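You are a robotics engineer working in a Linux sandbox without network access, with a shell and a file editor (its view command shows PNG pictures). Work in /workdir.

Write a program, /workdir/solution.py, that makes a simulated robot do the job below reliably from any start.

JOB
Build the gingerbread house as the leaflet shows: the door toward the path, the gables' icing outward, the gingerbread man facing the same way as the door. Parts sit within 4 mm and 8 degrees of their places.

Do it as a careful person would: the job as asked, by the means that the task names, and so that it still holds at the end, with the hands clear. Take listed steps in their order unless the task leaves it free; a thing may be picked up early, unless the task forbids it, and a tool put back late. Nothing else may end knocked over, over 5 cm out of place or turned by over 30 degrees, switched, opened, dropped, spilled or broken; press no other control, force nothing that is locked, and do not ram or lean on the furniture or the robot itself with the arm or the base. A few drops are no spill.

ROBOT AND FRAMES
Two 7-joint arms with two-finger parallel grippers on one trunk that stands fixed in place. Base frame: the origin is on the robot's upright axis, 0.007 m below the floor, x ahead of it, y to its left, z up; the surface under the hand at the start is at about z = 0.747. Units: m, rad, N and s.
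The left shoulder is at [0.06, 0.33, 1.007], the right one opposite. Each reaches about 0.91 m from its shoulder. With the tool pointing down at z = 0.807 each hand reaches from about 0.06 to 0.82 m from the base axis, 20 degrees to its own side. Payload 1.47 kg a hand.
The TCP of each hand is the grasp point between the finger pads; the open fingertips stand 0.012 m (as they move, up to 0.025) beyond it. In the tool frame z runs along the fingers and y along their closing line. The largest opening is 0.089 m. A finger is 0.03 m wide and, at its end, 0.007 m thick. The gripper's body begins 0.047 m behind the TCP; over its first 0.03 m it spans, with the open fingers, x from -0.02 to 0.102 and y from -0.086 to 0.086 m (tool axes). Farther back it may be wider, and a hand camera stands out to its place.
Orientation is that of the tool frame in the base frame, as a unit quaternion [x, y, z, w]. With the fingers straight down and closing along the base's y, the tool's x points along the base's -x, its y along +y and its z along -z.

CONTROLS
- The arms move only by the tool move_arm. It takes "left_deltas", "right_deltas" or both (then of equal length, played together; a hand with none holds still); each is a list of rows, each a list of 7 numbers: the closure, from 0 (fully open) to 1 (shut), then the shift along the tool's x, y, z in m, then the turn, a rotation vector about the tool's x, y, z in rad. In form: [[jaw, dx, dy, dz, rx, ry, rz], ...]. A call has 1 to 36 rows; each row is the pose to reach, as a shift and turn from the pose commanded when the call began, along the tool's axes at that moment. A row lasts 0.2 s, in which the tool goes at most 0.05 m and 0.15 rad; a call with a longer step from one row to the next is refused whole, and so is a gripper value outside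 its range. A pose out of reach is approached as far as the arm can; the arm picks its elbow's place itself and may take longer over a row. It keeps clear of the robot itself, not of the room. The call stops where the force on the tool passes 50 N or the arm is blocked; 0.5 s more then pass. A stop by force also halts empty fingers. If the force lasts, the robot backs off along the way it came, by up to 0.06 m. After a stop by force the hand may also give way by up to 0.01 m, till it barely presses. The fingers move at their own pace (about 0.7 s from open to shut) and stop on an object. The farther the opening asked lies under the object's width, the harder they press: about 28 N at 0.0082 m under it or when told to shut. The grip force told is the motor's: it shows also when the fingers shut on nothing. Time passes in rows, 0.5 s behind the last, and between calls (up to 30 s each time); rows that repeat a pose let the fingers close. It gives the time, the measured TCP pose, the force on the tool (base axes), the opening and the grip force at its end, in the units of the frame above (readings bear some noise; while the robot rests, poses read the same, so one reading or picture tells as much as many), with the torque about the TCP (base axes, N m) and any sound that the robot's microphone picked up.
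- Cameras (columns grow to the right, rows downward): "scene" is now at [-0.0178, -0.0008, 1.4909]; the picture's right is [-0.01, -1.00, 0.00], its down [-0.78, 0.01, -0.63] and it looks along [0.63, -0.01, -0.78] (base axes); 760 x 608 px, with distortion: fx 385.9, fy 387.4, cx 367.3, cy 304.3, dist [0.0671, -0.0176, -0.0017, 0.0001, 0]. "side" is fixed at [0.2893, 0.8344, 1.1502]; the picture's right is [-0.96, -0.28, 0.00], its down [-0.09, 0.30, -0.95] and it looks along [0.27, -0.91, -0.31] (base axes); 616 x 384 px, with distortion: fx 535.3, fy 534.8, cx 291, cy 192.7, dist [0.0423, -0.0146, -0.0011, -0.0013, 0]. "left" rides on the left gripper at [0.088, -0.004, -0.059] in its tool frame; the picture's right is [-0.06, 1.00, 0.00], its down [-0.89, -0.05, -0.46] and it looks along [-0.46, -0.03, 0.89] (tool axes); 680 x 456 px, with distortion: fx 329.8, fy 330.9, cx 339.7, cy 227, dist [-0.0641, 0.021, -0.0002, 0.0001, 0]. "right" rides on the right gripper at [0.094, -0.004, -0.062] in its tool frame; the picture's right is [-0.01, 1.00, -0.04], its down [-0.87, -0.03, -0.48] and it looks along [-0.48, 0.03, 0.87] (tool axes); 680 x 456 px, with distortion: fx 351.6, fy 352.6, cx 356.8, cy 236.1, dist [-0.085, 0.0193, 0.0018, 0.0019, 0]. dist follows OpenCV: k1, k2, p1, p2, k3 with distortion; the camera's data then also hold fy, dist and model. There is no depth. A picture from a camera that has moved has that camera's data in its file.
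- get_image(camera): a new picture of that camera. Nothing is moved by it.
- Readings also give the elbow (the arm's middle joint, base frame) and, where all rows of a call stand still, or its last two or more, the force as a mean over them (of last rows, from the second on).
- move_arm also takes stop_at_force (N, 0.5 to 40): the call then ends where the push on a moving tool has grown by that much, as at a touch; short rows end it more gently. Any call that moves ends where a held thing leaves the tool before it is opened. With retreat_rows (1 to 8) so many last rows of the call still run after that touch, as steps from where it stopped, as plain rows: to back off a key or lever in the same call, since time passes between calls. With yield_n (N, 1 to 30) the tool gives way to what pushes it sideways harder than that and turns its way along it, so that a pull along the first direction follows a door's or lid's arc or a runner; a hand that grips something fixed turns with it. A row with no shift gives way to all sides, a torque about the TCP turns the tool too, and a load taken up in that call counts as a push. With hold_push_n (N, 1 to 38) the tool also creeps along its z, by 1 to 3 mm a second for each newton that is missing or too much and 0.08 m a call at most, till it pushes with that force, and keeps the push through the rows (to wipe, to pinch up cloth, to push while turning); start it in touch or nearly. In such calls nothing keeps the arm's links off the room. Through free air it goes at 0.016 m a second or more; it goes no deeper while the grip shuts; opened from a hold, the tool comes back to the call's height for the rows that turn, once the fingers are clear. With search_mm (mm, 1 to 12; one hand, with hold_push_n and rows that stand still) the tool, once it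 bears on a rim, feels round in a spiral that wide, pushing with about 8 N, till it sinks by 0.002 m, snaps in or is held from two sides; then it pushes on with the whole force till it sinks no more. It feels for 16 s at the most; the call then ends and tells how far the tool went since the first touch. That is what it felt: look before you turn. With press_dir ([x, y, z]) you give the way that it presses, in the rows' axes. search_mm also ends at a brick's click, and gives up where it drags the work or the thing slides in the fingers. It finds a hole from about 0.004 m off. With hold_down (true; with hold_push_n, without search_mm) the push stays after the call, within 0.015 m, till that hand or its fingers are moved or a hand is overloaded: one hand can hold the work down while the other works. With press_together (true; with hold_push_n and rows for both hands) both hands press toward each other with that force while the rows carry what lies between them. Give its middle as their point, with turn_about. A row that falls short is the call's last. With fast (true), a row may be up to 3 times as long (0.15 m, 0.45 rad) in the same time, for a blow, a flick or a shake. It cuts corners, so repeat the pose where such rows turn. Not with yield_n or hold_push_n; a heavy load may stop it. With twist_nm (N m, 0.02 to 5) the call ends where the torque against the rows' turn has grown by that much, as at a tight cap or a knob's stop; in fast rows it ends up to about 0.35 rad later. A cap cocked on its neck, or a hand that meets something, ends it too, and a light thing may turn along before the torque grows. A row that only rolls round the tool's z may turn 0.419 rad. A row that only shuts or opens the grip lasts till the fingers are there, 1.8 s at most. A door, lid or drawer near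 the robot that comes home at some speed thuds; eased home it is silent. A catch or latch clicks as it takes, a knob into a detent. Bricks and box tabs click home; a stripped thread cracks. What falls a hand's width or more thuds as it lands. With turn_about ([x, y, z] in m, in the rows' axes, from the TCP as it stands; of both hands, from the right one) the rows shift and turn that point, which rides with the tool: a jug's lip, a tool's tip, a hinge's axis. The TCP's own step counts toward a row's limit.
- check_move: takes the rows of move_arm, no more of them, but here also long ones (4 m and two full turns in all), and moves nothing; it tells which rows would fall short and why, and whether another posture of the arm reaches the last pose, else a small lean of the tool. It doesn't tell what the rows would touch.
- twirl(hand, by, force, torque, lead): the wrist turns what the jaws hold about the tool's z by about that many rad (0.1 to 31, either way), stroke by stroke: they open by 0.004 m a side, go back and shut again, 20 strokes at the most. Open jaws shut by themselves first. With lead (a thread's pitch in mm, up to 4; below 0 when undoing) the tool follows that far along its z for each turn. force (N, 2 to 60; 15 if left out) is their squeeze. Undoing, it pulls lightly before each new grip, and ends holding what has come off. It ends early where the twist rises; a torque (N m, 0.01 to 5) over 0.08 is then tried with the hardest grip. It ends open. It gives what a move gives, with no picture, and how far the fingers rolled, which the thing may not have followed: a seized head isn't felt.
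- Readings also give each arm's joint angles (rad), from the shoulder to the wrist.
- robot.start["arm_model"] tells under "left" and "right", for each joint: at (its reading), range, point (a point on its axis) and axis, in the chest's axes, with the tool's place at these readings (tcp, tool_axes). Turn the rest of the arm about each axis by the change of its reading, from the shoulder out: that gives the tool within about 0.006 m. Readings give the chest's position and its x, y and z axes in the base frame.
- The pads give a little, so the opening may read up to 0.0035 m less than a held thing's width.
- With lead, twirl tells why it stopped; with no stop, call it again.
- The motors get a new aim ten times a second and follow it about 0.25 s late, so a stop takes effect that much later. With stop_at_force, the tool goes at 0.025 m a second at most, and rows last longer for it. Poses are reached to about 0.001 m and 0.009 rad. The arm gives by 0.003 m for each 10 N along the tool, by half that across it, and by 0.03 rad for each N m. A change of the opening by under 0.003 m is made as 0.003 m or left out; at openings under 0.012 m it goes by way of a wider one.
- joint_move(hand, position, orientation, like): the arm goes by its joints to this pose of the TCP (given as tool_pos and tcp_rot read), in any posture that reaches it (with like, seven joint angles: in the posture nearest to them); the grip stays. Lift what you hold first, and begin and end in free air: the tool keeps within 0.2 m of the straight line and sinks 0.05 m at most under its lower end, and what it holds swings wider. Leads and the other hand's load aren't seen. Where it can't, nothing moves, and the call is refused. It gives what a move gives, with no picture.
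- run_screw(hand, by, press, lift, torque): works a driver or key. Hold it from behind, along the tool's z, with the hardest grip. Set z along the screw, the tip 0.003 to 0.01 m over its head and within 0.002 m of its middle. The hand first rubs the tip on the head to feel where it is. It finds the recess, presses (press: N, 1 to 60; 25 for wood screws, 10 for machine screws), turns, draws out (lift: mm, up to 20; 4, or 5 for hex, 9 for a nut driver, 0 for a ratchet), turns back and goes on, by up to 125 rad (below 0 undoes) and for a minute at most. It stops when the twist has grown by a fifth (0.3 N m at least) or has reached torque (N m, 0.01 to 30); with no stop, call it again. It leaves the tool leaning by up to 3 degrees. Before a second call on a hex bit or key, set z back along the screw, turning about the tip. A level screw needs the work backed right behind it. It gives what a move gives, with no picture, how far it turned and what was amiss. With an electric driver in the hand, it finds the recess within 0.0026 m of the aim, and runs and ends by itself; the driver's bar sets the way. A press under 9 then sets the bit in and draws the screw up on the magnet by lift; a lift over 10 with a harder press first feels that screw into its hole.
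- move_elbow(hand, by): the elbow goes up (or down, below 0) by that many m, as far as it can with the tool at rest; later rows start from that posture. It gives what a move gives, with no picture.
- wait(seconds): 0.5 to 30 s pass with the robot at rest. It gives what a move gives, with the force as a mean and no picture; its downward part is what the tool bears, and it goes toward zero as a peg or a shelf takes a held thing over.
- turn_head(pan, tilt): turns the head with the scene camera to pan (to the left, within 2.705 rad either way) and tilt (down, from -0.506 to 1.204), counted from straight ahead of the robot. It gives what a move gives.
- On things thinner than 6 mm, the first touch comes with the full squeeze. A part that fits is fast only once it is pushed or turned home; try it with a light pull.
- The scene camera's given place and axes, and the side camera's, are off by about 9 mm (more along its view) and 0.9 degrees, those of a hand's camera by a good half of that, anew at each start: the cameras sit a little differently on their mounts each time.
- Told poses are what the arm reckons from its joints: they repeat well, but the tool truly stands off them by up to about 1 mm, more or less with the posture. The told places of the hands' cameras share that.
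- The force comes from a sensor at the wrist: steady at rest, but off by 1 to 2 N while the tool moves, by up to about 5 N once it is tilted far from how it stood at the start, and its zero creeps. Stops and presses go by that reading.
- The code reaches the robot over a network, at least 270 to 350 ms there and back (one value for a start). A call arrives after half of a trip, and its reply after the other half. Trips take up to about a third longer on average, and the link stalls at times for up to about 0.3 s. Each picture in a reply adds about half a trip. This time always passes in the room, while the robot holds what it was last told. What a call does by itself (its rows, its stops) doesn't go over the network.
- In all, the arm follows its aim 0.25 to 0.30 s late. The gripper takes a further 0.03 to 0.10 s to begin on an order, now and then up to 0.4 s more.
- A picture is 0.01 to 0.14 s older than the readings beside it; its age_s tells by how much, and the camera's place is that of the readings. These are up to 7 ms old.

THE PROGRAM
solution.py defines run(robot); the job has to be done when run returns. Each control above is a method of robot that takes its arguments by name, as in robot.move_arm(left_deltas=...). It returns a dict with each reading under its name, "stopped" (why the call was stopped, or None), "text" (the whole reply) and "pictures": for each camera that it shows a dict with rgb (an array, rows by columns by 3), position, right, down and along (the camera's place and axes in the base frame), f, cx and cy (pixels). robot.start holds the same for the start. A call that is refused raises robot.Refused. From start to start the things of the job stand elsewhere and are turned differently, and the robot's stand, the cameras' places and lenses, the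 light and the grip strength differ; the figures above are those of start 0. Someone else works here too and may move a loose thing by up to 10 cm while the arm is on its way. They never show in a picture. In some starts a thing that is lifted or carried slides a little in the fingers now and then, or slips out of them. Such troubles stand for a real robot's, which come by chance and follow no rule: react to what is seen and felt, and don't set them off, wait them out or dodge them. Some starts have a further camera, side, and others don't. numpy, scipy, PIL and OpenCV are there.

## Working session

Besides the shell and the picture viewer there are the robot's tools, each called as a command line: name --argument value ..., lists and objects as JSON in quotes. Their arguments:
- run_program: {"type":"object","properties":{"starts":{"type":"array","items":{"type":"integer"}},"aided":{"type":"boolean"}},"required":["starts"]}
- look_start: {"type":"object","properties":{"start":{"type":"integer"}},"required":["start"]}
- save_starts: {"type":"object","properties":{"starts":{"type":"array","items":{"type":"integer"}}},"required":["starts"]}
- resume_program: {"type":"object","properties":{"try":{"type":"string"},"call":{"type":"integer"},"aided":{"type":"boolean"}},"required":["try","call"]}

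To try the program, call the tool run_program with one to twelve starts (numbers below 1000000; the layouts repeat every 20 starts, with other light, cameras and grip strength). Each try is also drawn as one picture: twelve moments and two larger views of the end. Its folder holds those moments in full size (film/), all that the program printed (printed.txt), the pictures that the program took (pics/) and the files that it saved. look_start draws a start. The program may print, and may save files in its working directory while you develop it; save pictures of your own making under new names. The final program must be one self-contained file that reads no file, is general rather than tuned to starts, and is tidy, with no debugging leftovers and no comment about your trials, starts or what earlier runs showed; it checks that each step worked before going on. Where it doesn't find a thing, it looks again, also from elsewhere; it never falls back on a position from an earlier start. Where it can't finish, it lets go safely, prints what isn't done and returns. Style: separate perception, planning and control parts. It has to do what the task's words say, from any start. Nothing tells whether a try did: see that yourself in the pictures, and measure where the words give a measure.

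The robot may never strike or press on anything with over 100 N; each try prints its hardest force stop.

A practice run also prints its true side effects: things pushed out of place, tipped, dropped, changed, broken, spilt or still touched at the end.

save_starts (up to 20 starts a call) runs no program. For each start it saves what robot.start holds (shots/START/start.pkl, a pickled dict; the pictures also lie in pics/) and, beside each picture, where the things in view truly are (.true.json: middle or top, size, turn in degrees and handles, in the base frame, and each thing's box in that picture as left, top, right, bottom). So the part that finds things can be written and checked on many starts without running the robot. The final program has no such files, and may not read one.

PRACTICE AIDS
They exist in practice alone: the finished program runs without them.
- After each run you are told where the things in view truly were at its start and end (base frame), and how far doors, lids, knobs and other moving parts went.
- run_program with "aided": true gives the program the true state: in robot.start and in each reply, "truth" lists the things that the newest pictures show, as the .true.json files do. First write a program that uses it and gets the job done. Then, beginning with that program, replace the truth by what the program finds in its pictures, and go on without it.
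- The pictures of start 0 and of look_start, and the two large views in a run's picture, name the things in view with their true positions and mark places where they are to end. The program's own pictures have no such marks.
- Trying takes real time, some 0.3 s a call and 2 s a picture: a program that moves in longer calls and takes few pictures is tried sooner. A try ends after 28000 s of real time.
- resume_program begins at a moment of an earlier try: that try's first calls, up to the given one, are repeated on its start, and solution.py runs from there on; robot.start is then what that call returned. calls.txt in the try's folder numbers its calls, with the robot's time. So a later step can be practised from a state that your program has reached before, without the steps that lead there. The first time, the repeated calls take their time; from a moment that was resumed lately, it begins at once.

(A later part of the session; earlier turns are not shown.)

View /workdir/pics/all_scene.png

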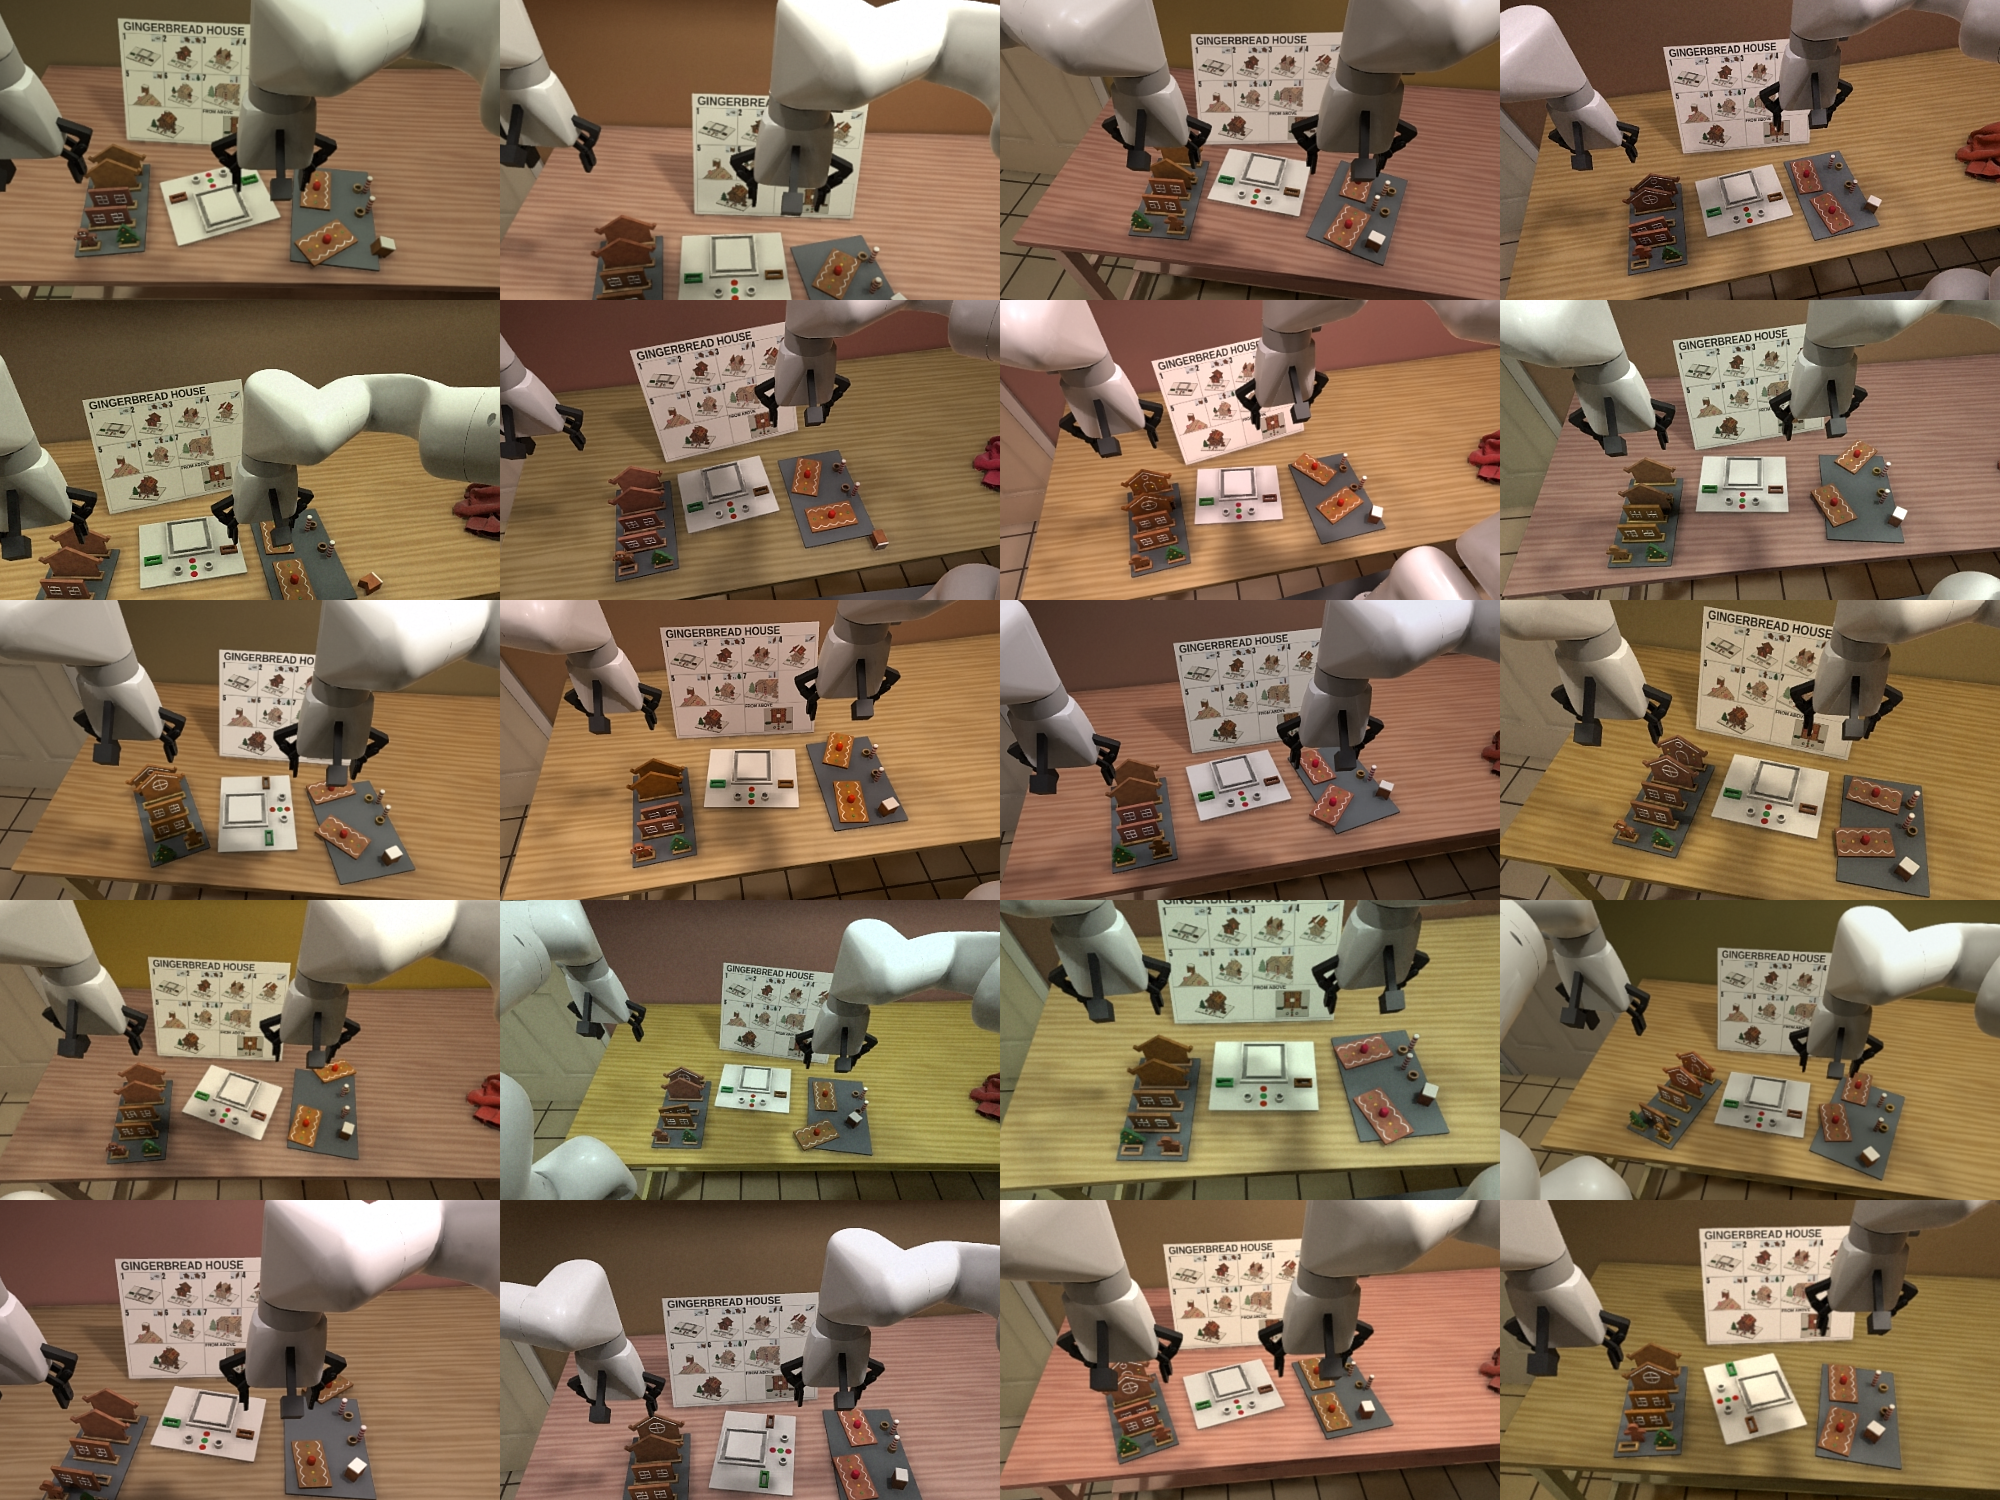

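```bash
cd /workdir; cat > tab.py <<'E'
import json,glob,pickle
for s in range(20):
    d=pickle.load(open(f'shots/{s}/start.pkl','rb'))
    print('---',s, d['left_tool_pos'], d['right_tool_pos'], d['head pan, tilt'], {c:(p['rgb'].shape[:2],p['f']) for c,p in d['pictures'].items()})
    seen={}
    for f in glob.glob(f'shots/{s}/pics/*.true.json'):
        for t in json.load(open(f))['things']:
            seen[(t['name'],tuple(t['centre']))]=t
    for k in sorted(seen):
        t=seen[k]; print('  ',t['name'].ljust(20),t['centre'],t['size'],t['yaw'],t['tilt'],t['foot_top_z'],{a:b for a,b in t.items() if a not in('name','centre','size','yaw','tilt','foot_top_z','box')} or '')
E
python3 tab.py
```

```text
--- 0 [0.3793, 0.2652, 1.0862] [0.3873, -0.0575, 1.0542] [-0.01, 0.89] {'scene': ((608, 760), 385.9), 'right': ((456, 680), 351.6), 'left': ((456, 680), 329.8), 'side': ((384, 616), 535.3)}
   door gable           [0.681, 0.278, 0.809] [0.14, 0.008, 0.105] 93.0 0 [0.756, 0.861] 
   gingerbread board    [0.583, 0.28, 0.757] [0.15, 0.27, 0.02] -86.0 0 [0.747, 0.767] 
   gingerbread chimney  [0.444, -0.325, 0.772] [0.033, 0.027, 0.041] 85.0 18 [0.747, 0.796] 
   gingerbread man      [0.465, 0.313, 0.79] [0.048, 0.008, 0.068] -86.0 0 [0.756, 0.824] 
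   gingerbread tree     [0.471, 0.229, 0.793] [0.054, 0.008, 0.074] -86.0 0 [0.756, 0.83] 
   house base           [0.598, 0.034, 0.759] [0.25, 0.2, 0.024] 108.0 0 [0.747, 0.771] 
   peppermint stick     [0.55, -0.318, 0.784] [0.012, 0.012, 0.055] 152.0 0 [0.756, 0.811] 
   peppermint stick     [0.611, -0.327, 0.784] [0.012, 0.012, 0.055] -2.0 0 [0.756, 0.811] 
   roof board           [0.554, -0.238, 0.759] [0.19, 0.29, 0.023] -98.0 0 [0.747, 0.77] 
   roof panel           [0.466, -0.208, 0.77] [0.071, 0.124, 0.027] -150.0 0 [0.756, 0.783] 
   roof panel           [0.622, -0.209, 0.77] [0.071, 0.124, 0.027] -101.0 0 [0.756, 0.783] 
   side wall            [0.521, 0.275, 0.79] [0.088, 0.008, 0.068] -86.0 0 [0.756, 0.824] 
   side wall            [0.575, 0.279, 0.79] [0.088, 0.008, 0.068] 94.0 0 [0.756, 0.824] 
   window gable         [0.633, 0.284, 0.809] [0.14, 0.008, 0.105] 94.0 0 [0.756, 0.861] 
--- 1 [0.4531, 0.3574, 1.0674] [0.3904, -0.0253, 1.0794] [0.098, 0.857] {'scene': ((608, 760), 371.0), 'right': ((456, 680), 403.4), 'left': ((456, 680), 310.7), 'side': ((384, 616), 480.1)}
   door gable           [0.449, 0.305, 0.81] [0.14, 0.008, 0.105] 103.0 0 [0.758, 0.863] 
   gingerbread board    [0.4, 0.294, 0.759] [0.15, 0.27, 0.02] -77.0 0 [0.749, 0.769] 
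   gingerbread chimney  [0.396, -0.293, 0.778] [0.033, 0.027, 0.041] -142.0 0 [0.758, 0.799] 
   gingerbread leaflet  [0.74, -0.018, 0.881] [0.42, 0.193, 0.265] -86.0 0 [0.749, 1.014] 
   gingerbread man      [0.3, 0.296, 0.792] [0.048, 0.008, 0.068] -68.0 0 [0.758, 0.825] 
   gingerbread tree     [0.298, 0.227, 0.795] [0.054, 0.008, 0.074] -77.0 0 [0.758, 0.832] 
   house base           [0.471, 0.065, 0.761] [0.25, 0.2, 0.024] -82.0 0 [0.749, 0.773] 
   peppermint stick     [0.434, -0.25, 0.785] [0.012, 0.012, 0.055] 3.0 0 [0.758, 0.813] 
   peppermint stick     [0.516, -0.258, 0.785] [0.012, 0.012, 0.055] 113.0 0 [0.758, 0.813] 
   roof board           [0.434, -0.202, 0.76] [0.19, 0.29, 0.023] -73.0 0 [0.749, 0.772] 
   roof panel           [0.331, -0.193, 0.771] [0.071, 0.124, 0.027] 154.0 0 [0.758, 0.785] 
   roof panel           [0.474, -0.176, 0.771] [0.071, 0.124, 0.027] -117.0 0 [0.758, 0.785] 
   side wall            [0.34, 0.28, 0.792] [0.088, 0.008, 0.068] 103.0 0 [0.758, 0.826] 
   side wall            [0.393, 0.292, 0.792] [0.088, 0.008, 0.068] 103.0 0 [0.758, 0.826] 
   window gable         [0.513, 0.319, 0.81] [0.14, 0.008, 0.105] 103.0 0 [0.758, 0.863] 
--- 2 [0.419, 0.197, 1.0543] [0.3785, -0.101, 1.0955] [0.042, 0.89] {'scene': ((608, 760), 356.3), 'right': ((456, 680), 316.9), 'left': ((456, 680), 367.6), 'side': ((384, 616), 530.0)}
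   door gable           [0.607, 0.282, 0.808] [0.14, 0.008, 0.105] 81.0 0 [0.756, 0.861] 
   gingerbread board    [0.578, 0.282, 0.757] [0.15, 0.27, 0.02] -92.0 0 [0.747, 0.767] 
   gingerbread chimney  [0.446, -0.232, 0.776] [0.033, 0.027, 0.041] 60.0 0 [0.756, 0.797] 
   gingerbread man      [0.462, 0.244, 0.79] [0.048, 0.008, 0.068] 88.0 0 [0.756, 0.824] 
   gingerbread tree     [0.465, 0.328, 0.793] [0.054, 0.008, 0.074] 88.0 0 [0.756, 0.83] 
   house base           [0.646, 0.046, 0.759] [0.25, 0.2, 0.024] -101.0 0 [0.747, 0.771] 
   peppermint stick     [0.556, -0.246, 0.783] [0.012, 0.012, 0.055] -109.0 0 [0.756, 0.811] 
   peppermint stick     [0.606, -0.279, 0.783] [0.012, 0.012, 0.055] 56.0 0 [0.756, 0.811] 
   roof board           [0.567, -0.215, 0.758] [0.19, 0.29, 0.023] -112.0 0 [0.747, 0.77] 
   roof panel           [0.497, -0.177, 0.769] [0.071, 0.124, 0.027] 60.0 0 [0.756, 0.783] 
   roof panel           [0.645, -0.217, 0.769] [0.071, 0.124, 0.027] 70.0 0 [0.756, 0.783] 
   side wall            [0.516, 0.284, 0.79] [0.088, 0.008, 0.068] 88.0 0 [0.756, 0.824] 
   side wall            [0.57, 0.283, 0.79] [0.088, 0.008, 0.068] 88.0 0 [0.756, 0.824] 
   window gable         [0.693, 0.278, 0.808] [0.14, 0.008, 0.105] 88.0 0 [0.756, 0.861] 
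--- 3 [0.4574, 0.2755, 0.9867] [0.4407, -0.1408, 1.0604] [-0.103, 1.014] {'scene': ((608, 760), 299.6), 'right': ((456, 680), 364.2), 'left': ((456, 680), 329.7), 'side': ((384, 616), 514.4)}
   door gable           [0.507, 0.231, 0.808] [0.14, 0.008, 0.105] -78.0 0 [0.755, 0.861] 
   gingerbread board    [0.414, 0.239, 0.756] [0.15, 0.27, 0.02] -85.0 0 [0.746, 0.766] 
   gingerbread chimney  [0.401, -0.367, 0.776] [0.033, 0.027, 0.041] 51.0 0 [0.755, 0.796] 
   gingerbread leaflet  [0.775, -0.037, 0.879] [0.42, 0.193, 0.265] -90.0 0 [0.746, 1.012] 
   gingerbread man      [0.313, 0.256, 0.789] [0.048, 0.008, 0.068] 102.0 0 [0.755, 0.823] 
   gingerbread tree     [0.303, 0.186, 0.792] [0.054, 0.008, 0.074] 95.0 0 [0.755, 0.829] 
   house base           [0.479, -0.007, 0.758] [0.25, 0.2, 0.024] -80.0 0 [0.746, 0.77] 
   peppermint stick     [0.462, -0.327, 0.783] [0.012, 0.012, 0.055] 99.0 0 [0.755, 0.81] 
   peppermint stick     [0.562, -0.287, 0.783] [0.012, 0.012, 0.055] -38.0 0 [0.755, 0.81] 
   roof board           [0.475, -0.263, 0.758] [0.19, 0.29, 0.023] -82.0 0 [0.746, 0.769] 
   roof panel           [0.398, -0.254, 0.769] [0.071, 0.124, 0.027] 108.0 0 [0.755, 0.782] 
   roof panel           [0.534, -0.207, 0.769] [0.071, 0.124, 0.027] -85.0 0 [0.755, 0.782] 
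   side wall            [0.352, 0.233, 0.789] [0.088, 0.008, 0.068] 95.0 0 [0.755, 0.823] 
   side wall            [0.383, 0.243, 0.789] [0.088, 0.008, 0.068] 102.0 0 [0.755, 0.823] 
   window gable         [0.463, 0.243, 0.808] [0.14, 0.008, 0.105] -85.0 0 [0.755, 0.861] 
--- 4 [0.4337, 0.1595, 1.0583] [0.4267, -0.1773, 1.005] [-0.208, 0.764] {'scene': ((608, 760), 392.8), 'right': ((456, 680), 343.6), 'left': ((456, 680), 358.6), 'side': ((384, 616), 490.6)}
   door gable           [0.593, 0.198, 0.808] [0.14, 0.008, 0.105] 76.0 0 [0.756, 0.861] 
   gingerbread board    [0.545, 0.209, 0.757] [0.15, 0.27, 0.02] -104.0 0 [0.747, 0.767] 
   gingerbread chimney  [0.43, -0.452, 0.76] [0.033, 0.027, 0.041] -162.0 89 [0.746, 0.774] 
   gingerbread man      [0.443, 0.278, 0.79] [0.048, 0.008, 0.068] 76.0 0 [0.756, 0.824] 
   gingerbread tree     [0.423, 0.196, 0.793] [0.054, 0.008, 0.074] 76.0 0 [0.756, 0.83] 
   house base           [0.626, -0.065, 0.759] [0.25, 0.2, 0.024] -92.0 0 [0.747, 0.771] 
   peppermint stick     [0.525, -0.392, 0.783] [0.012, 0.012, 0.055] 140.0 0 [0.756, 0.811] 
   peppermint stick     [0.616, -0.37, 0.783] [0.012, 0.012, 0.055] 82.0 0 [0.756, 0.811] 
   roof board           [0.553, -0.323, 0.758] [0.19, 0.29, 0.023] -93.0 0 [0.747, 0.77] 
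   roof panel           [0.469, -0.283, 0.769] [0.071, 0.124, 0.027] -93.0 0 [0.756, 0.783] 
   roof panel           [0.617, -0.286, 0.769] [0.071, 0.124, 0.027] 83.0 0 [0.756, 0.783] 
   side wall            [0.484, 0.224, 0.79] [0.088, 0.008, 0.068] 76.0 0 [0.756, 0.824] 
   side wall            [0.537, 0.211, 0.79] [0.088, 0.008, 0.068] 75.0 0 [0.756, 0.824] 
   window gable         [0.656, 0.182, 0.808] [0.14, 0.008, 0.105] 77.0 0 [0.756, 0.861] 
--- 5 [0.4537, 0.3535, 1.0061] [0.4433, -0.1328, 1.0352] [-0.105, 1.018] {'scene': ((608, 760), 317.2), 'right': ((456, 680), 298.9), 'left': ((456, 680), 300.0), 'side': ((384, 616), 426.0)}
   door gable           [0.51, 0.266, 0.798] [0.14, 0.008, 0.105] 96.0 0 [0.746, 0.851] 
   gingerbread board    [0.396, 0.253, 0.747] [0.15, 0.27, 0.02] -84.0 0 [0.737, 0.757] 
   gingerbread chimney  [0.285, -0.335, 0.753] [0.033, 0.027, 0.041] -175.0 89 [0.736, 0.77] 
   gingerbread leaflet  [0.744, 0.022, 0.869] [0.42, 0.193, 0.265] -79.0 0 [0.737, 1.002] 
   gingerbread man      [0.295, 0.284, 0.78] [0.048, 0.008, 0.068] -85.0 0 [0.746, 0.814] 
   gingerbread tree     [0.286, 0.199, 0.783] [0.054, 0.008, 0.074] -84.0 0 [0.746, 0.82] 
   house base           [0.48, 0.036, 0.749] [0.25, 0.2, 0.024] -80.0 0 [0.737, 0.761] 
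   peppermint stick     [0.428, -0.31, 0.773] [0.012, 0.012, 0.055] -159.0 0 [0.746, 0.801] 
   peppermint stick     [0.507, -0.293, 0.773] [0.012, 0.012, 0.055] 121.0 0 [0.746, 0.801] 
   roof board           [0.441, -0.231, 0.748] [0.19, 0.29, 0.023] -84.0 0 [0.737, 0.76] 
   roof panel           [0.366, -0.233, 0.759] [0.071, 0.124, 0.027] 6.0 0 [0.746, 0.773] 
   roof panel           [0.502, -0.195, 0.759] [0.071, 0.124, 0.027] -108.0 0 [0.746, 0.773] 
   side wall            [0.334, 0.246, 0.78] [0.088, 0.008, 0.068] 96.0 0 [0.746, 0.814] 
   side wall            [0.388, 0.253, 0.78] [0.088, 0.008, 0.068] 96.0 0 [0.746, 0.814] 
   window gable         [0.445, 0.259, 0.798] [0.14, 0.008, 0.105] 96.0 0 [0.746, 0.851] 
--- 6 [0.4474, 0.1154, 1.0592] [0.424, -0.1852, 1.0796] [-0.269, 1.002] {'scene': ((608, 760), 296.7), 'right': ((456, 680), 362.1), 'left': ((456, 680), 288.8), 'side': ((384, 616), 529.6)}
   door gable           [0.558, 0.147, 0.81] [0.14, 0.008, 0.105] -90.0 0 [0.757, 0.862] 
   gingerbread board    [0.443, 0.147, 0.758] [0.15, 0.27, 0.02] -90.0 0 [0.748, 0.768] 
   gingerbread chimney  [0.306, -0.442, 0.778] [0.033, 0.027, 0.041] 145.0 0 [0.757, 0.798] 
   gingerbread leaflet  [0.764, -0.158, 0.881] [0.42, 0.193, 0.265] -83.0 0 [0.748, 1.014] 
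   gingerbread man      [0.328, 0.188, 0.791] [0.048, 0.008, 0.068] 90.0 0 [0.757, 0.825] 
   gingerbread tree     [0.328, 0.104, 0.794] [0.054, 0.008, 0.074] 90.0 0 [0.757, 0.831] 
   house base           [0.492, -0.096, 0.76] [0.25, 0.2, 0.024] -101.0 0 [0.748, 0.772] 
   peppermint stick     [0.412, -0.452, 0.785] [0.012, 0.012, 0.055] 169.0 0 [0.757, 0.812] 
   peppermint stick     [0.506, -0.435, 0.785] [0.012, 0.012, 0.055] 98.0 0 [0.757, 0.812] 
   roof board           [0.415, -0.371, 0.76] [0.19, 0.29, 0.023] -90.0 0 [0.748, 0.771] 
   roof panel           [0.371, -0.37, 0.771] [0.071, 0.124, 0.027] 22.0 0 [0.757, 0.784] 
   roof panel           [0.517, -0.346, 0.771] [0.071, 0.124, 0.027] -56.0 0 [0.757, 0.784] 
   side wall            [0.381, 0.146, 0.791] [0.088, 0.008, 0.068] 90.0 0 [0.757, 0.825] 
   side wall            [0.435, 0.147, 0.791] [0.088, 0.008, 0.068] 90.0 0 [0.757, 0.825] 
   window gable         [0.478, 0.148, 0.81] [0.14, 0.008, 0.105] -90.0 0 [0.757, 0.862] 
--- 7 [0.4408, 0.1415, 1.0396] [0.4206, -0.1913, 1.0445] [-0.18, 0.97] {'scene': ((608, 760), 315.2), 'right': ((456, 680), 383.3), 'left': ((456, 680), 353.0), 'side': ((384, 616), 509.3)}
   door gable           [0.492, 0.188, 0.808] [0.14, 0.008, 0.105] 78.0 0 [0.755, 0.86] 
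   gingerbread board    [0.462, 0.196, 0.756] [0.15, 0.27, 0.02] -98.0 0 [0.746, 0.766] 
   gingerbread chimney  [0.35, -0.433, 0.776] [0.033, 0.027, 0.041] -43.0 0 [0.755, 0.796] 
   gingerbread leaflet  [0.802, -0.139, 0.879] [0.42, 0.193, 0.265] -86.0 0 [0.746, 1.012] 
   gingerbread man      [0.353, 0.254, 0.789] [0.048, 0.008, 0.068] 82.0 0 [0.755, 0.823] 
   gingerbread tree     [0.342, 0.17, 0.792] [0.054, 0.008, 0.074] 82.0 0 [0.755, 0.829] 
   house base           [0.541, -0.064, 0.758] [0.25, 0.2, 0.024] -100.0 0 [0.746, 0.77] 
   peppermint stick     [0.411, -0.421, 0.783] [0.012, 0.012, 0.055] 130.0 0 [0.755, 0.81] 
   peppermint stick     [0.498, -0.46, 0.783] [0.012, 0.012, 0.055] -25.0 0 [0.755, 0.81] 
   roof board           [0.45, -0.371, 0.758] [0.19, 0.29, 0.023] -102.0 0 [0.746, 0.769] 
   roof panel           [0.423, -0.292, 0.769] [0.071, 0.124, 0.027] -77.0 0 [0.755, 0.782] 
   roof panel           [0.58, -0.411, 0.769] [0.071, 0.124, 0.027] -143.0 0 [0.755, 0.782] 
   side wall            [0.4, 0.205, 0.789] [0.088, 0.008, 0.068] 82.0 0 [0.755, 0.823] 
   side wall            [0.454, 0.197, 0.789] [0.088, 0.008, 0.068] -99.0 0 [0.755, 0.823] 
   window gable         [0.576, 0.181, 0.808] [0.14, 0.008, 0.105] 82.0 0 [0.755, 0.86] 
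--- 8 [0.3986, 0.2351, 1.0798] [0.3848, -0.0722, 1.0699] [0.068, 0.923] {'scene': ((608, 760), 339.8), 'right': ((456, 680), 384.1), 'left': ((456, 680), 322.0), 'side': ((384, 616), 530.0)}
   door gable           [0.585, 0.342, 0.792] [0.14, 0.008, 0.105] -64.0 0 [0.739, 0.844] 
   gingerbread board    [0.5, 0.291, 0.74] [0.15, 0.27, 0.02] -65.0 0 [0.73, 0.75] 
   gingerbread chimney  [0.397, -0.276, 0.76] [0.033, 0.027, 0.041] 117.0 0 [0.739, 0.78] 
   gingerbread man      [0.414, 0.204, 0.773] [0.048, 0.008, 0.068] 115.0 0 [0.739, 0.807] 
   gingerbread tree     [0.367, 0.264, 0.776] [0.054, 0.008, 0.074] 116.0 0 [0.739, 0.813] 
   house base           [0.529, 0.058, 0.742] [0.25, 0.2, 0.024] 5.0 0 [0.73, 0.754] 
   peppermint stick     [0.52, -0.279, 0.767] [0.012, 0.012, 0.055] 170.0 0 [0.739, 0.794] 
   peppermint stick     [0.57, -0.272, 0.767] [0.012, 0.012, 0.055] -168.0 0 [0.739, 0.794] 
   roof board           [0.491, -0.208, 0.742] [0.19, 0.29, 0.023] -75.0 0 [0.73, 0.753] 
   roof panel           [0.456, -0.168, 0.753] [0.071, 0.124, 0.027] -38.0 0 [0.739, 0.766] 
   roof panel           [0.609, -0.147, 0.753] [0.071, 0.124, 0.027] 22.0 0 [0.739, 0.766] 
   side wall            [0.444, 0.264, 0.773] [0.088, 0.008, 0.068] 115.0 0 [0.739, 0.807] 
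   side wall            [0.493, 0.287, 0.773] [0.088, 0.008, 0.068] 115.0 0 [0.739, 0.807] 
   window gable         [0.562, 0.317, 0.792] [0.14, 0.008, 0.105] -63.0 0 [0.739, 0.844] 
--- 9 [0.4759, 0.2358, 1.001] [0.4294, -0.1732, 1.0528] [-0.065, 0.976] {'scene': ((608, 760), 322.6), 'right': ((456, 680), 362.0), 'left': ((456, 680), 371.5), 'side': ((384, 616), 519.5)}
   door gable           [0.467, 0.232, 0.793] [0.14, 0.008, 0.105] 99.0 0 [0.74, 0.845] 
   gingerbread board    [0.417, 0.224, 0.741] [0.15, 0.27, 0.02] -81.0 0 [0.731, 0.751] 
   gingerbread chimney  [0.384, -0.346, 0.761] [0.033, 0.027, 0.041] 111.0 0 [0.74, 0.781] 
   gingerbread leaflet  [0.773, 0.0, 0.864] [0.42, 0.193, 0.265] -90.0 0 [0.731, 0.996] 
   gingerbread man      [0.297, 0.248, 0.774] [0.048, 0.008, 0.068] -81.0 0 [0.74, 0.808] 
   gingerbread tree     [0.31, 0.165, 0.777] [0.054, 0.008, 0.074] 100.0 0 [0.74, 0.814] 
   house base           [0.516, -0.011, 0.743] [0.25, 0.2, 0.024] -94.0 0 [0.731, 0.755] 
   peppermint stick     [0.48, -0.346, 0.768] [0.012, 0.012, 0.055] 24.0 0 [0.74, 0.795] 
   peppermint stick     [0.559, -0.352, 0.768] [0.012, 0.012, 0.055] 125.0 0 [0.74, 0.795] 
   roof board           [0.491, -0.287, 0.743] [0.19, 0.29, 0.023] -84.0 0 [0.731, 0.754] 
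   roof panel           [0.417, -0.262, 0.754] [0.071, 0.124, 0.027] 87.0 0 [0.74, 0.767] 
   roof panel           [0.593, -0.267, 0.754] [0.071, 0.124, 0.027] -110.0 0 [0.74, 0.767] 
   side wall            [0.356, 0.215, 0.774] [0.088, 0.008, 0.068] 99.0 0 [0.74, 0.808] 
   side wall            [0.392, 0.212, 0.774] [0.088, 0.008, 0.068] 102.0 0 [0.74, 0.808] 
< truncated lines 156-157 >
....2), 'right': ((456, 680), 368.1), 'left': ((456, 680), 348.6), 'side': ((384, 616), 504.3)}
   door gable           [0.582, 0.233, 0.806] [0.14, 0.008, 0.105] 101.0 0 [0.754, 0.859] 
   gingerbread board    [0.533, 0.223, 0.755] [0.15, 0.27, 0.02] -79.0 0 [0.745, 0.765] 
   gingerbread chimney  [0.574, -0.412, 0.774] [0.033, 0.027, 0.041] 57.0 0 [0.754, 0.795] 
   gingerbread man      [0.428, 0.161, 0.788] [0.048, 0.008, 0.068] 99.0 0 [0.754, 0.822] 
   gingerbread tree     [0.413, 0.243, 0.791] [0.054, 0.008, 0.074] 101.0 0 [0.754, 0.828] 
   house base           [0.647, -0.023, 0.757] [0.25, 0.2, 0.024] -76.0 0 [0.745, 0.769] 
   peppermint stick     [0.63, -0.391, 0.781] [0.012, 0.012, 0.055] 173.0 0 [0.754, 0.809] 
   peppermint stick     [0.693, -0.359, 0.781] [0.012, 0.012, 0.055] 48.0 0 [0.754, 0.809] 
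   roof board           [0.627, -0.31, 0.756] [0.19, 0.29, 0.023] -72.0 0 [0.745, 0.768] 
   roof panel           [0.548, -0.27, 0.767] [0.071, 0.124, 0.027] 54.0 0 [0.754, 0.781] 
   roof panel           [0.689, -0.249, 0.767] [0.071, 0.124, 0.027] 108.0 0 [0.754, 0.781] 
   side wall            [0.472, 0.212, 0.788] [0.088, 0.008, 0.068] 101.0 0 [0.754, 0.822] 
   side wall            [0.526, 0.222, 0.788] [0.088, 0.008, 0.068] 101.0 0 [0.754, 0.822] 
   window gable         [0.646, 0.245, 0.806] [0.14, 0.008, 0.105] 101.0 0 [0.754, 0.859] 
--- 11 [0.3986, 0.2351, 1.0609] [0.4492, -0.1093, 1.043] [0.045, 0.958] {'scene': ((608, 760), 373.6), 'right': ((456, 680), 333.3), 'left': ((456, 680), 329.5), 'side': ((384, 616), 519.5)}
   door gable           [0.587, 0.221, 0.81] [0.14, 0.008, 0.105] -101.0 0 [0.758, 0.863] 
   gingerbread board    [0.474, 0.244, 0.759] [0.15, 0.27, 0.02] -101.0 0 [0.749, 0.769] 
   gingerbread chimney  [0.321, -0.29, 0.778] [0.033, 0.027, 0.041] 48.0 0 [0.758, 0.799] 
   gingerbread leaflet  [0.772, -0.011, 0.882] [0.42, 0.193, 0.265] -102.0 0 [0.749, 1.014] 
   gingerbread man      [0.37, 0.307, 0.792] [0.048, 0.008, 0.068] -102.0 0 [0.758, 0.826] 
   gingerbread tree     [0.353, 0.225, 0.795] [0.054, 0.008, 0.074] -98.0 0 [0.758, 0.832] 
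   house base           [0.514, -0.006, 0.761] [0.25, 0.2, 0.024] -100.0 0 [0.749, 0.773] 
   peppermint stick     [0.434, -0.309, 0.785] [0.012, 0.012, 0.055] 111.0 0 [0.758, 0.813] 
   peppermint stick     [0.495, -0.332, 0.785] [0.012, 0.012, 0.055] 161.0 0 [0.758, 0.813] 
   roof board           [0.429, -0.261, 0.76] [0.19, 0.29, 0.023] -97.0 0 [0.749, 0.772] 
   roof panel           [0.389, -0.214, 0.771] [0.071, 0.124, 0.027] 3.0 0 [0.758, 0.785] 
   roof panel           [0.519, -0.252, 0.771] [0.071, 0.124, 0.027] 161.0 0 [0.758, 0.785] 
   side wall            [0.413, 0.256, 0.792] [0.088, 0.008, 0.068] 79.0 0 [0.758, 0.826] 
   side wall            [0.466, 0.245, 0.792] [0.088, 0.008, 0.068] 79.0 0 [0.758, 0.826] 
   window gable         [0.523, 0.234, 0.81] [0.14, 0.008, 0.105] -101.0 0 [0.758, 0.863] 
--- 12 [0.3738, 0.273, 1.0815] [0.3809, -0.0911, 1.0731] [0.061, 0.956] {'scene': ((608, 760), 301.9), 'right': ((456, 680), 346.1), 'left': ((456, 680), 363.5), 'side': ((384, 616), 535.3)}
   door gable           [0.47, 0.32, 0.794] [0.14, 0.008, 0.105] 97.0 0 [0.741, 0.846] 
   gingerbread board    [0.42, 0.314, 0.742] [0.15, 0.27, 0.02] -83.0 0 [0.732, 0.752] 
   gingerbread chimney  [0.392, -0.261, 0.762] [0.033, 0.027, 0.041] -23.0 0 [0.741, 0.782] 
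   gingerbread man      [0.301, 0.342, 0.775] [0.048, 0.008, 0.068] -80.0 0 [0.741, 0.809] 
   gingerbread tree     [0.311, 0.259, 0.778] [0.054, 0.008, 0.074] 97.0 0 [0.741, 0.815] 
   house base           [0.498, 0.056, 0.744] [0.25, 0.2, 0.024] -110.0 0 [0.732, 0.756] 
   peppermint stick     [0.449, -0.263, 0.769] [0.012, 0.012, 0.055] -9.0 0 [0.741, 0.796] 
   peppermint stick     [0.526, -0.273, 0.769] [0.012, 0.012, 0.055] 174.0 0 [0.741, 0.796] 
   roof board           [0.477, -0.213, 0.744] [0.19, 0.29, 0.023] -97.0 0 [0.732, 0.755] 
   roof panel           [0.415, -0.154, 0.755] [0.071, 0.124, 0.027] 72.0 0 [0.741, 0.768] 
   roof panel           [0.626, -0.261, 0.754] [0.071, 0.124, 0.027] 27.0 7 [0.732, 0.775] 
   side wall            [0.358, 0.307, 0.775] [0.088, 0.008, 0.068] -84.0 0 [0.741, 0.809] 
   side wall            [0.412, 0.313, 0.775] [0.088, 0.008, 0.068] 97.0 0 [0.741, 0.809] 
   window gable         [0.534, 0.328, 0.794] [0.14, 0.008, 0.105] 98.0 0 [0.741, 0.846] 
--- 13 [0.4866, 0.3817, 1.0455] [0.4452, -0.1267, 1.0247] [0.082, 0.941] {'scene': ((608, 760), 277.9), 'right': ((456, 680), 340.0), 'left': ((456, 680), 334.8), 'side': ((384, 616), 509.3)}
   door gable           [0.526, 0.283, 0.799] [0.14, 0.008, 0.105] 93.0 0 [0.746, 0.851] 
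   gingerbread board    [0.476, 0.281, 0.747] [0.15, 0.27, 0.02] -87.0 0 [0.737, 0.757] 
   gingerbread chimney  [0.466, -0.261, 0.767] [0.033, 0.027, 0.041] -138.0 0 [0.746, 0.787] 
   gingerbread man      [0.359, 0.318, 0.78] [0.048, 0.008, 0.068] 93.0 0 [0.746, 0.814] 
   gingerbread tree     [0.363, 0.234, 0.783] [0.054, 0.008, 0.074] 91.0 0 [0.746, 0.82] 
   house base           [0.599, 0.057, 0.749] [0.25, 0.2, 0.024] -92.0 0 [0.737, 0.761] 
   peppermint stick     [0.515, -0.298, 0.774] [0.012, 0.012, 0.055] 151.0 0 [0.746, 0.801] 
   peppermint stick     [0.57, -0.304, 0.774] [0.012, 0.012, 0.055] 20.0 0 [0.746, 0.801] 
   roof board           [0.511, -0.22, 0.749] [0.19, 0.29, 0.023] -93.0 0 [0.737, 0.76] 
   roof panel           [0.417, -0.146, 0.76] [0.071, 0.124, 0.027] 27.0 0 [0.746, 0.773] 
   roof panel           [0.571, -0.183, 0.76] [0.071, 0.124, 0.027] 91.0 0 [0.746, 0.773] 
   side wall            [0.414, 0.278, 0.78] [0.088, 0.008, 0.068] 93.0 0 [0.746, 0.814] 
   side wall            [0.443, 0.293, 0.78] [0.088, 0.008, 0.068] 106.0 0 [0.746, 0.814] 
   window gable         [0.573, 0.29, 0.799] [0.14, 0.008, 0.105] -90.0 0 [0.746, 0.851] 
--- 14 [0.4349, 0.1596, 1.0493] [0.4068, -0.22, 1.0391] [-0.115, 1.002] {'scene': ((608, 760), 366.5), 'right': ((456, 680), 328.8), 'left': ((456, 680), 326.2), 'side': ((384, 616), 519.5)}
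   door gable           [0.473, 0.167, 0.808] [0.14, 0.008, 0.105] 82.0 0 [0.755, 0.86] 
   gingerbread board    [0.423, 0.174, 0.756] [0.15, 0.27, 0.02] -98.0 0 [0.746, 0.766] 
   gingerbread chimney  [0.359, -0.414, 0.776] [0.033, 0.027, 0.041] 147.0 0 [0.755, 0.796] 
   gingerbread leaflet  [0.745, -0.074, 0.879] [0.42, 0.193, 0.265] -96.0 0 [0.746, 1.011] 
   gingerbread man      [0.303, 0.149, 0.789] [0.048, 0.008, 0.068] 82.0 0 [0.755, 0.823] 
   gingerbread tree     [0.331, 0.229, 0.792] [0.054, 0.008, 0.074] -92.0 0 [0.755, 0.829] 
   house base           [0.477, -0.068, 0.758] [0.25, 0.2, 0.024] -98.0 0 [0.746, 0.77] 
   peppermint stick     [0.446, -0.395, 0.783] [0.012, 0.012, 0.055] 108.0 0 [0.755, 0.81] 
   peppermint stick     [0.497, -0.427, 0.783] [0.012, 0.012, 0.055] 57.0 0 [0.755, 0.81] 
   roof board           [0.42, -0.345, 0.758] [0.19, 0.29, 0.023] -91.0 0 [0.746, 0.769] 
   roof panel           [0.33, -0.311, 0.769] [0.071, 0.124, 0.027] -72.0 0 [0.755, 0.782] 
   roof panel           [0.506, -0.316, 0.769] [0.071, 0.124, 0.027] 11.0 0 [0.755, 0.782] 
   side wall            [0.362, 0.183, 0.789] [0.088, 0.008, 0.068] 82.0 0 [0.755, 0.823] 
   side wall            [0.415, 0.175, 0.789] [0.088, 0.008, 0.068] 82.0 0 [0.755, 0.823] 
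   window gable         [0.537, 0.158, 0.808] [0.14, 0.008, 0.105] 82.0 0 [0.755, 0.86] 
--- 15 [0.436, 0.3669, 1.0804] [0.459, -0.0541, 1.0102] [0.171, 0.932] {'scene': ((608, 760), 317.7), 'right': ((456, 680), 356.9), 'left': ((456, 680), 301.3), 'side': ((384, 616), 514.4)}
   door gable           [0.612, 0.301, 0.802] [0.14, 0.008, 0.105] -108.0 0 [0.749, 0.854] 
   gingerbread board    [0.503, 0.335, 0.75] [0.15, 0.27, 0.02] -107.0 0 [0.74, 0.76] 
   gingerbread chimney  [0.404, -0.201, 0.77] [0.033, 0.027, 0.041] 41.0 0 [0.749, 0.79] 
   gingerbread leaflet  [0.854, 0.069, 0.873] [0.42, 0.193, 0.265] -86.0 0 [0.74, 1.006] 
   gingerbread man      [0.38, 0.33, 0.783] [0.048, 0.008, 0.068] -111.0 0 [0.749, 0.817] 
   gingerbread tree     [0.405, 0.41, 0.786] [0.054, 0.008, 0.074] 73.0 0 [0.749, 0.823] 
   house base           [0.548, 0.085, 0.752] [0.25, 0.2, 0.024] -92.0 0 [0.74, 0.764] 
   peppermint stick     [0.501, -0.226, 0.777] [0.012, 0.012, 0.055] 80.0 0 [0.749, 0.804] 
   peppermint stick     [0.586, -0.239, 0.777] [0.012, 0.012, 0.055] 149.0 0 [0.749, 0.804] 
   roof board           [0.524, -0.186, 0.752] [0.19, 0.29, 0.023] -106.0 0 [0.74, 0.763] 
   roof panel           [0.508, -0.118, 0.763] [0.071, 0.124, 0.027] 101.0 0 [0.749, 0.776] 
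   roof panel           [0.645, -0.18, 0.763] [0.071, 0.124, 0.027] -101.0 0 [0.749, 0.776] 
   side wall            [0.423, 0.364, 0.783] [0.088, 0.008, 0.068] 69.0 0 [0.749, 0.817] 
   side wall            [0.495, 0.338, 0.783] [0.088, 0.008, 0.068] 73.0 0 [0.749, 0.817] 
   window gable         [0.55, 0.32, 0.802] [0.14, 0.008, 0.105] -107.0 0 [0.749, 0.854] 
--- 16 [0.3703, 0.2772, 1.0858] [0.3843, -0.0744, 1.0601] [-0.007, 0.89] {'scene': ((608, 760), 383.4), 'right': ((456, 680), 349.1), 'left': ((456, 680), 312.6), 'side': ((384, 616), 504.8)}
   door gable           [0.553, 0.289, 0.798] [0.14, 0.008, 0.105] 80.0 0 [0.746, 0.851] 
   gingerbread board    [0.504, 0.298, 0.747] [0.15, 0.27, 0.02] -100.0 0 [0.737, 0.757] 
   gingerbread chimney  [0.44, -0.273, 0.766] [0.033, 0.027, 0.041] 132.0 0 [0.746, 0.787] 
   gingerbread man      [0.398, 0.361, 0.78] [0.048, 0.008, 0.068] 80.0 0 [0.746, 0.814] 
   gingerbread tree     [0.368, 0.28, 0.783] [0.054, 0.008, 0.074] 79.0 0 [0.746, 0.82] 
   house base           [0.604, 0.043, 0.749] [0.25, 0.2, 0.024] -103.0 0 [0.737, 0.761] 
   peppermint stick     [0.532, -0.306, 0.773] [0.012, 0.012, 0.055] -35.0 0 [0.746, 0.801] 
   peppermint stick     [0.616, -0.281, 0.773] [0.012, 0.012, 0.055] 33.0 0 [0.746, 0.801] 
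   roof board           [0.534, -0.228, 0.748] [0.19, 0.29, 0.023] -95.0 0 [0.737, 0.76] 
   roof panel           [0.47, -0.184, 0.759] [0.071, 0.124, 0.027] 91.0 0 [0.746, 0.773] 
   roof panel           [0.713, -0.267, 0.756] [0.071, 0.124, 0.027] 36.0 5 [0.737, 0.776] 
   side wall            [0.424, 0.319, 0.78] [0.088, 0.008, 0.068] 78.0 0 [0.746, 0.814] 
   side wall            [0.496, 0.3, 0.78] [0.088, 0.008, 0.068] 80.0 0 [0.746, 0.814] 
   window gable         [0.617, 0.278, 0.798] [0.14, 0.008, 0.105] 80.0 0 [0.746, 0.851] 
--- 17 [0.4677, 0.2417, 0.9915] [0.4428, -0.1361, 1.0442] [-0.031, 0.812] {'scene': ((608, 760), 365.7), 'right': ((456, 680), 387.5), 'left': ((456, 680), 379.6), 'side': ((384, 616), 519.5)}
   door gable           [0.516, 0.233, 0.799] [0.14, 0.008, 0.105] 95.0 0 [0.746, 0.852] 
   gingerbread board    [0.467, 0.229, 0.747] [0.15, 0.27, 0.02] -85.0 0 [0.737, 0.757] 
   gingerbread chimney  [0.445, -0.347, 0.767] [0.033, 0.027, 0.041] 167.0 0 [0.746, 0.787] 
   gingerbread leaflet  [0.815, 0.021, 0.87] [0.42, 0.193, 0.265] -86.0 0 [0.737, 1.003] 
   gingerbread man      [0.349, 0.261, 0.78] [0.048, 0.008, 0.068] 94.0 0 [0.746, 0.814] 
   gingerbread tree     [0.355, 0.178, 0.783] [0.054, 0.008, 0.074] 95.0 0 [0.746, 0.82] 
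   house base           [0.551, -0.01, 0.749] [0.25, 0.2, 0.024] -7.0 0 [0.737, 0.761] 
   peppermint stick     [0.544, -0.36, 0.774] [0.012, 0.012, 0.055] 69.0 0 [0.746, 0.801] 
   peppermint stick     [0.595, -0.373, 0.774] [0.012, 0.012, 0.055] 81.0 0 [0.746, 0.801] 
   roof board           [0.543, -0.298, 0.749] [0.19, 0.29, 0.023] -90.0 0 [0.737, 0.76] 
   roof panel           [0.462, -0.247, 0.76] [0.071, 0.124, 0.027] 99.0 0 [0.746, 0.773] 
   roof panel           [0.618, -0.284, 0.76] [0.071, 0.124, 0.027] 98.0 0 [0.746, 0.773] 
   side wall            [0.405, 0.224, 0.78] [0.088, 0.008, 0.068] 95.0 0 [0.746, 0.814] 
   side wall            [0.459, 0.228, 0.78] [0.088, 0.008, 0.068] 95.0 0 [0.746, 0.814] 
   window gable         [0.581, 0.238, 0.799] [0.14, 0.008, 0.105] -85.0 0 [0.746, 0.852] 
--- 18 [0.361, 0.1527, 1.0983] [0.3691, -0.1301, 1.0906] [-0.049, 0.909] {'scene': ((608, 760), 328.3), 'right': ((456, 680), 391.1), 'left': ((456, 680), 385.6), 'side': ((384, 616), 535.3)}
   door gable           [0.653, 0.298, 0.81] [0.14, 0.008, 0.105] -71.0 0 [0.758, 0.863] 
   gingerbread board    [0.544, 0.26, 0.759] [0.15, 0.27, 0.02] -71.0 0 [0.749, 0.769] 
   gingerbread chimney  [0.502, -0.351, 0.778] [0.033, 0.027, 0.041] -177.0 0 [0.758, 0.799] 
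   gingerbread man      [0.45, 0.183, 0.792] [0.048, 0.008, 0.068] 109.0 0 [0.758, 0.826] 
   gingerbread tree     [0.422, 0.262, 0.795] [0.054, 0.008, 0.074] 109.0 0 [0.758, 0.832] 
   house base           [0.611, 0.005, 0.761] [0.25, 0.2, 0.024] -75.0 0 [0.749, 0.773] 
   peppermint stick     [0.593, -0.384, 0.785] [0.012, 0.012, 0.055] -88.0 0 [0.758, 0.813] 
   peppermint stick     [0.648, -0.347, 0.785] [0.012, 0.012, 0.055] -30.0 0 [0.758, 0.813] 
   roof board           [0.591, -0.302, 0.76] [0.19, 0.29, 0.023] -80.0 0 [0.749, 0.772] 
   roof panel           [0.516, -0.263, 0.771] [0.071, 0.124, 0.027] 100.0 0 [0.758, 0.785] 
   roof panel           [0.661, -0.249, 0.771] [0.071, 0.124, 0.027] 100.0 0 [0.758, 0.785] 
   side wall            [0.486, 0.24, 0.792] [0.088, 0.008, 0.068] 109.0 0 [0.758, 0.826] 
   side wall            [0.516, 0.258, 0.792] [0.088, 0.008, 0.068] 111.0 0 [0.758, 0.826] 
   window gable         [0.592, 0.277, 0.81] [0.14, 0.008, 0.105] -71.0 0 [0.758, 0.863] 
--- 19 [0.402, 0.2306, 1.0682] [0.4609, -0.1973, 1.0753] [-0.042, 0.909] {'scene': ((608, 760), 370.2), 'right': ((456, 680), 329.3), 'left': ((456, 680), 334.8), 'side': ((384, 616), 535.3)}
   door gable           [0.658, 0.205, 0.805] [0.14, 0.008, 0.105] 91.0 0 [0.753, 0.858] 
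   gingerbread board    [0.543, 0.203, 0.754] [0.15, 0.27, 0.02] -89.0 0 [0.744, 0.764] 
   gingerbread chimney  [0.441, -0.313, 0.773] [0.033, 0.027, 0.041] 43.0 0 [0.753, 0.794] 
   gingerbread man      [0.445, 0.224, 0.787] [0.048, 0.008, 0.068] 94.0 0 [0.753, 0.821] 
   gingerbread tree     [0.429, 0.159, 0.79] [0.054, 0.008, 0.074] 91.0 0 [0.753, 0.827] 
   house base           [0.577, -0.04, 0.756] [0.25, 0.2, 0.024] -165.0 0 [0.744, 0.768] 
   peppermint stick     [0.49, -0.358, 0.78] [0.012, 0.012, 0.055] 42.0 0 [0.753, 0.808] 
   peppermint stick     [0.597, -0.353, 0.78] [0.012, 0.012, 0.055] 165.0 0 [0.753, 0.808] 
   roof board           [0.52, -0.298, 0.755] [0.19, 0.29, 0.023] -102.0 0 [0.744, 0.767] 
   roof panel           [0.46, -0.239, 0.766] [0.071, 0.124, 0.027] -114.0 0 [0.753, 0.78] 
   roof panel           [0.605, -0.275, 0.766] [0.071, 0.124, 0.027] -98.0 0 [0.753, 0.78] 
   side wall            [0.481, 0.202, 0.787] [0.088, 0.008, 0.068] 91.0 0 [0.753, 0.821] 
   side wall            [0.535, 0.203, 0.787] [0.088, 0.008, 0.068] 91.0 0 [0.753, 0.821] 
   window gable         [0.593, 0.204, 0.805] [0.14, 0.008, 0.105] -89.0 0 [0.753, 0.858] 
```

look_start --start 9

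```text
time: 0.0
left_tool_pos: [0.4759, 0.2358, 1.001]
left_tcp_rot: [0.0, 1.0, 0.0, -0.001]
left_wrist_force: [0.0, 0.0, 0.0]
left_ft_torque: [0.0, 0.0, 0.0]
left_width: 0.0888
left_gripper_force: 0.0
left_joint angles: [0.798, -0.192, -0.536, 2.117, -0.105, 1.192, -2.833]
left_elbow: [0.0711, 0.357, 1.3029]
right_tool_pos: [0.4294, -0.1732, 1.0528]
right_tcp_rot: [0.0, 1.0, -0.001, 0.0]
right_wrist_force: [0.0, 0.0, 0.0]
right_ft_torque: [0.0, 0.0, 0.0]
right_width: 0.0888
right_gripper_force: 0.0
right_joint angles: [1.148, -0.339, -0.635, 2.063, -0.204, 1.361, -2.557]
right_elbow: [0.065, -0.395, 1.2969]
chest position: [-0.0001, 0.0, 1.007]
chest axes: [[1.0, 0.0004, 0.0], [-0.0004, 1.0, 0.0], [0.0, 0.0, 1.0]]
head pan, tilt: [-0.065, 0.976]
pictures: runs/002_start9/pics/000_scene.png, runs/002_start9/pics/000_right.png, runs/002_start9/pics/000_left.png, runs/002_start9/pics/000_side.png
```

```bash
cd /workdir; python3 -c "
from PIL import Image
im=Image.open('shots/14/pics/000_scene.png').crop((270,60,500,240)).resize((1380,1080),Image.LANCZOS)
im.save('pics/leaf14.png')
"; ls
```

```text
pics
runs
shots
start0
tab.py
```

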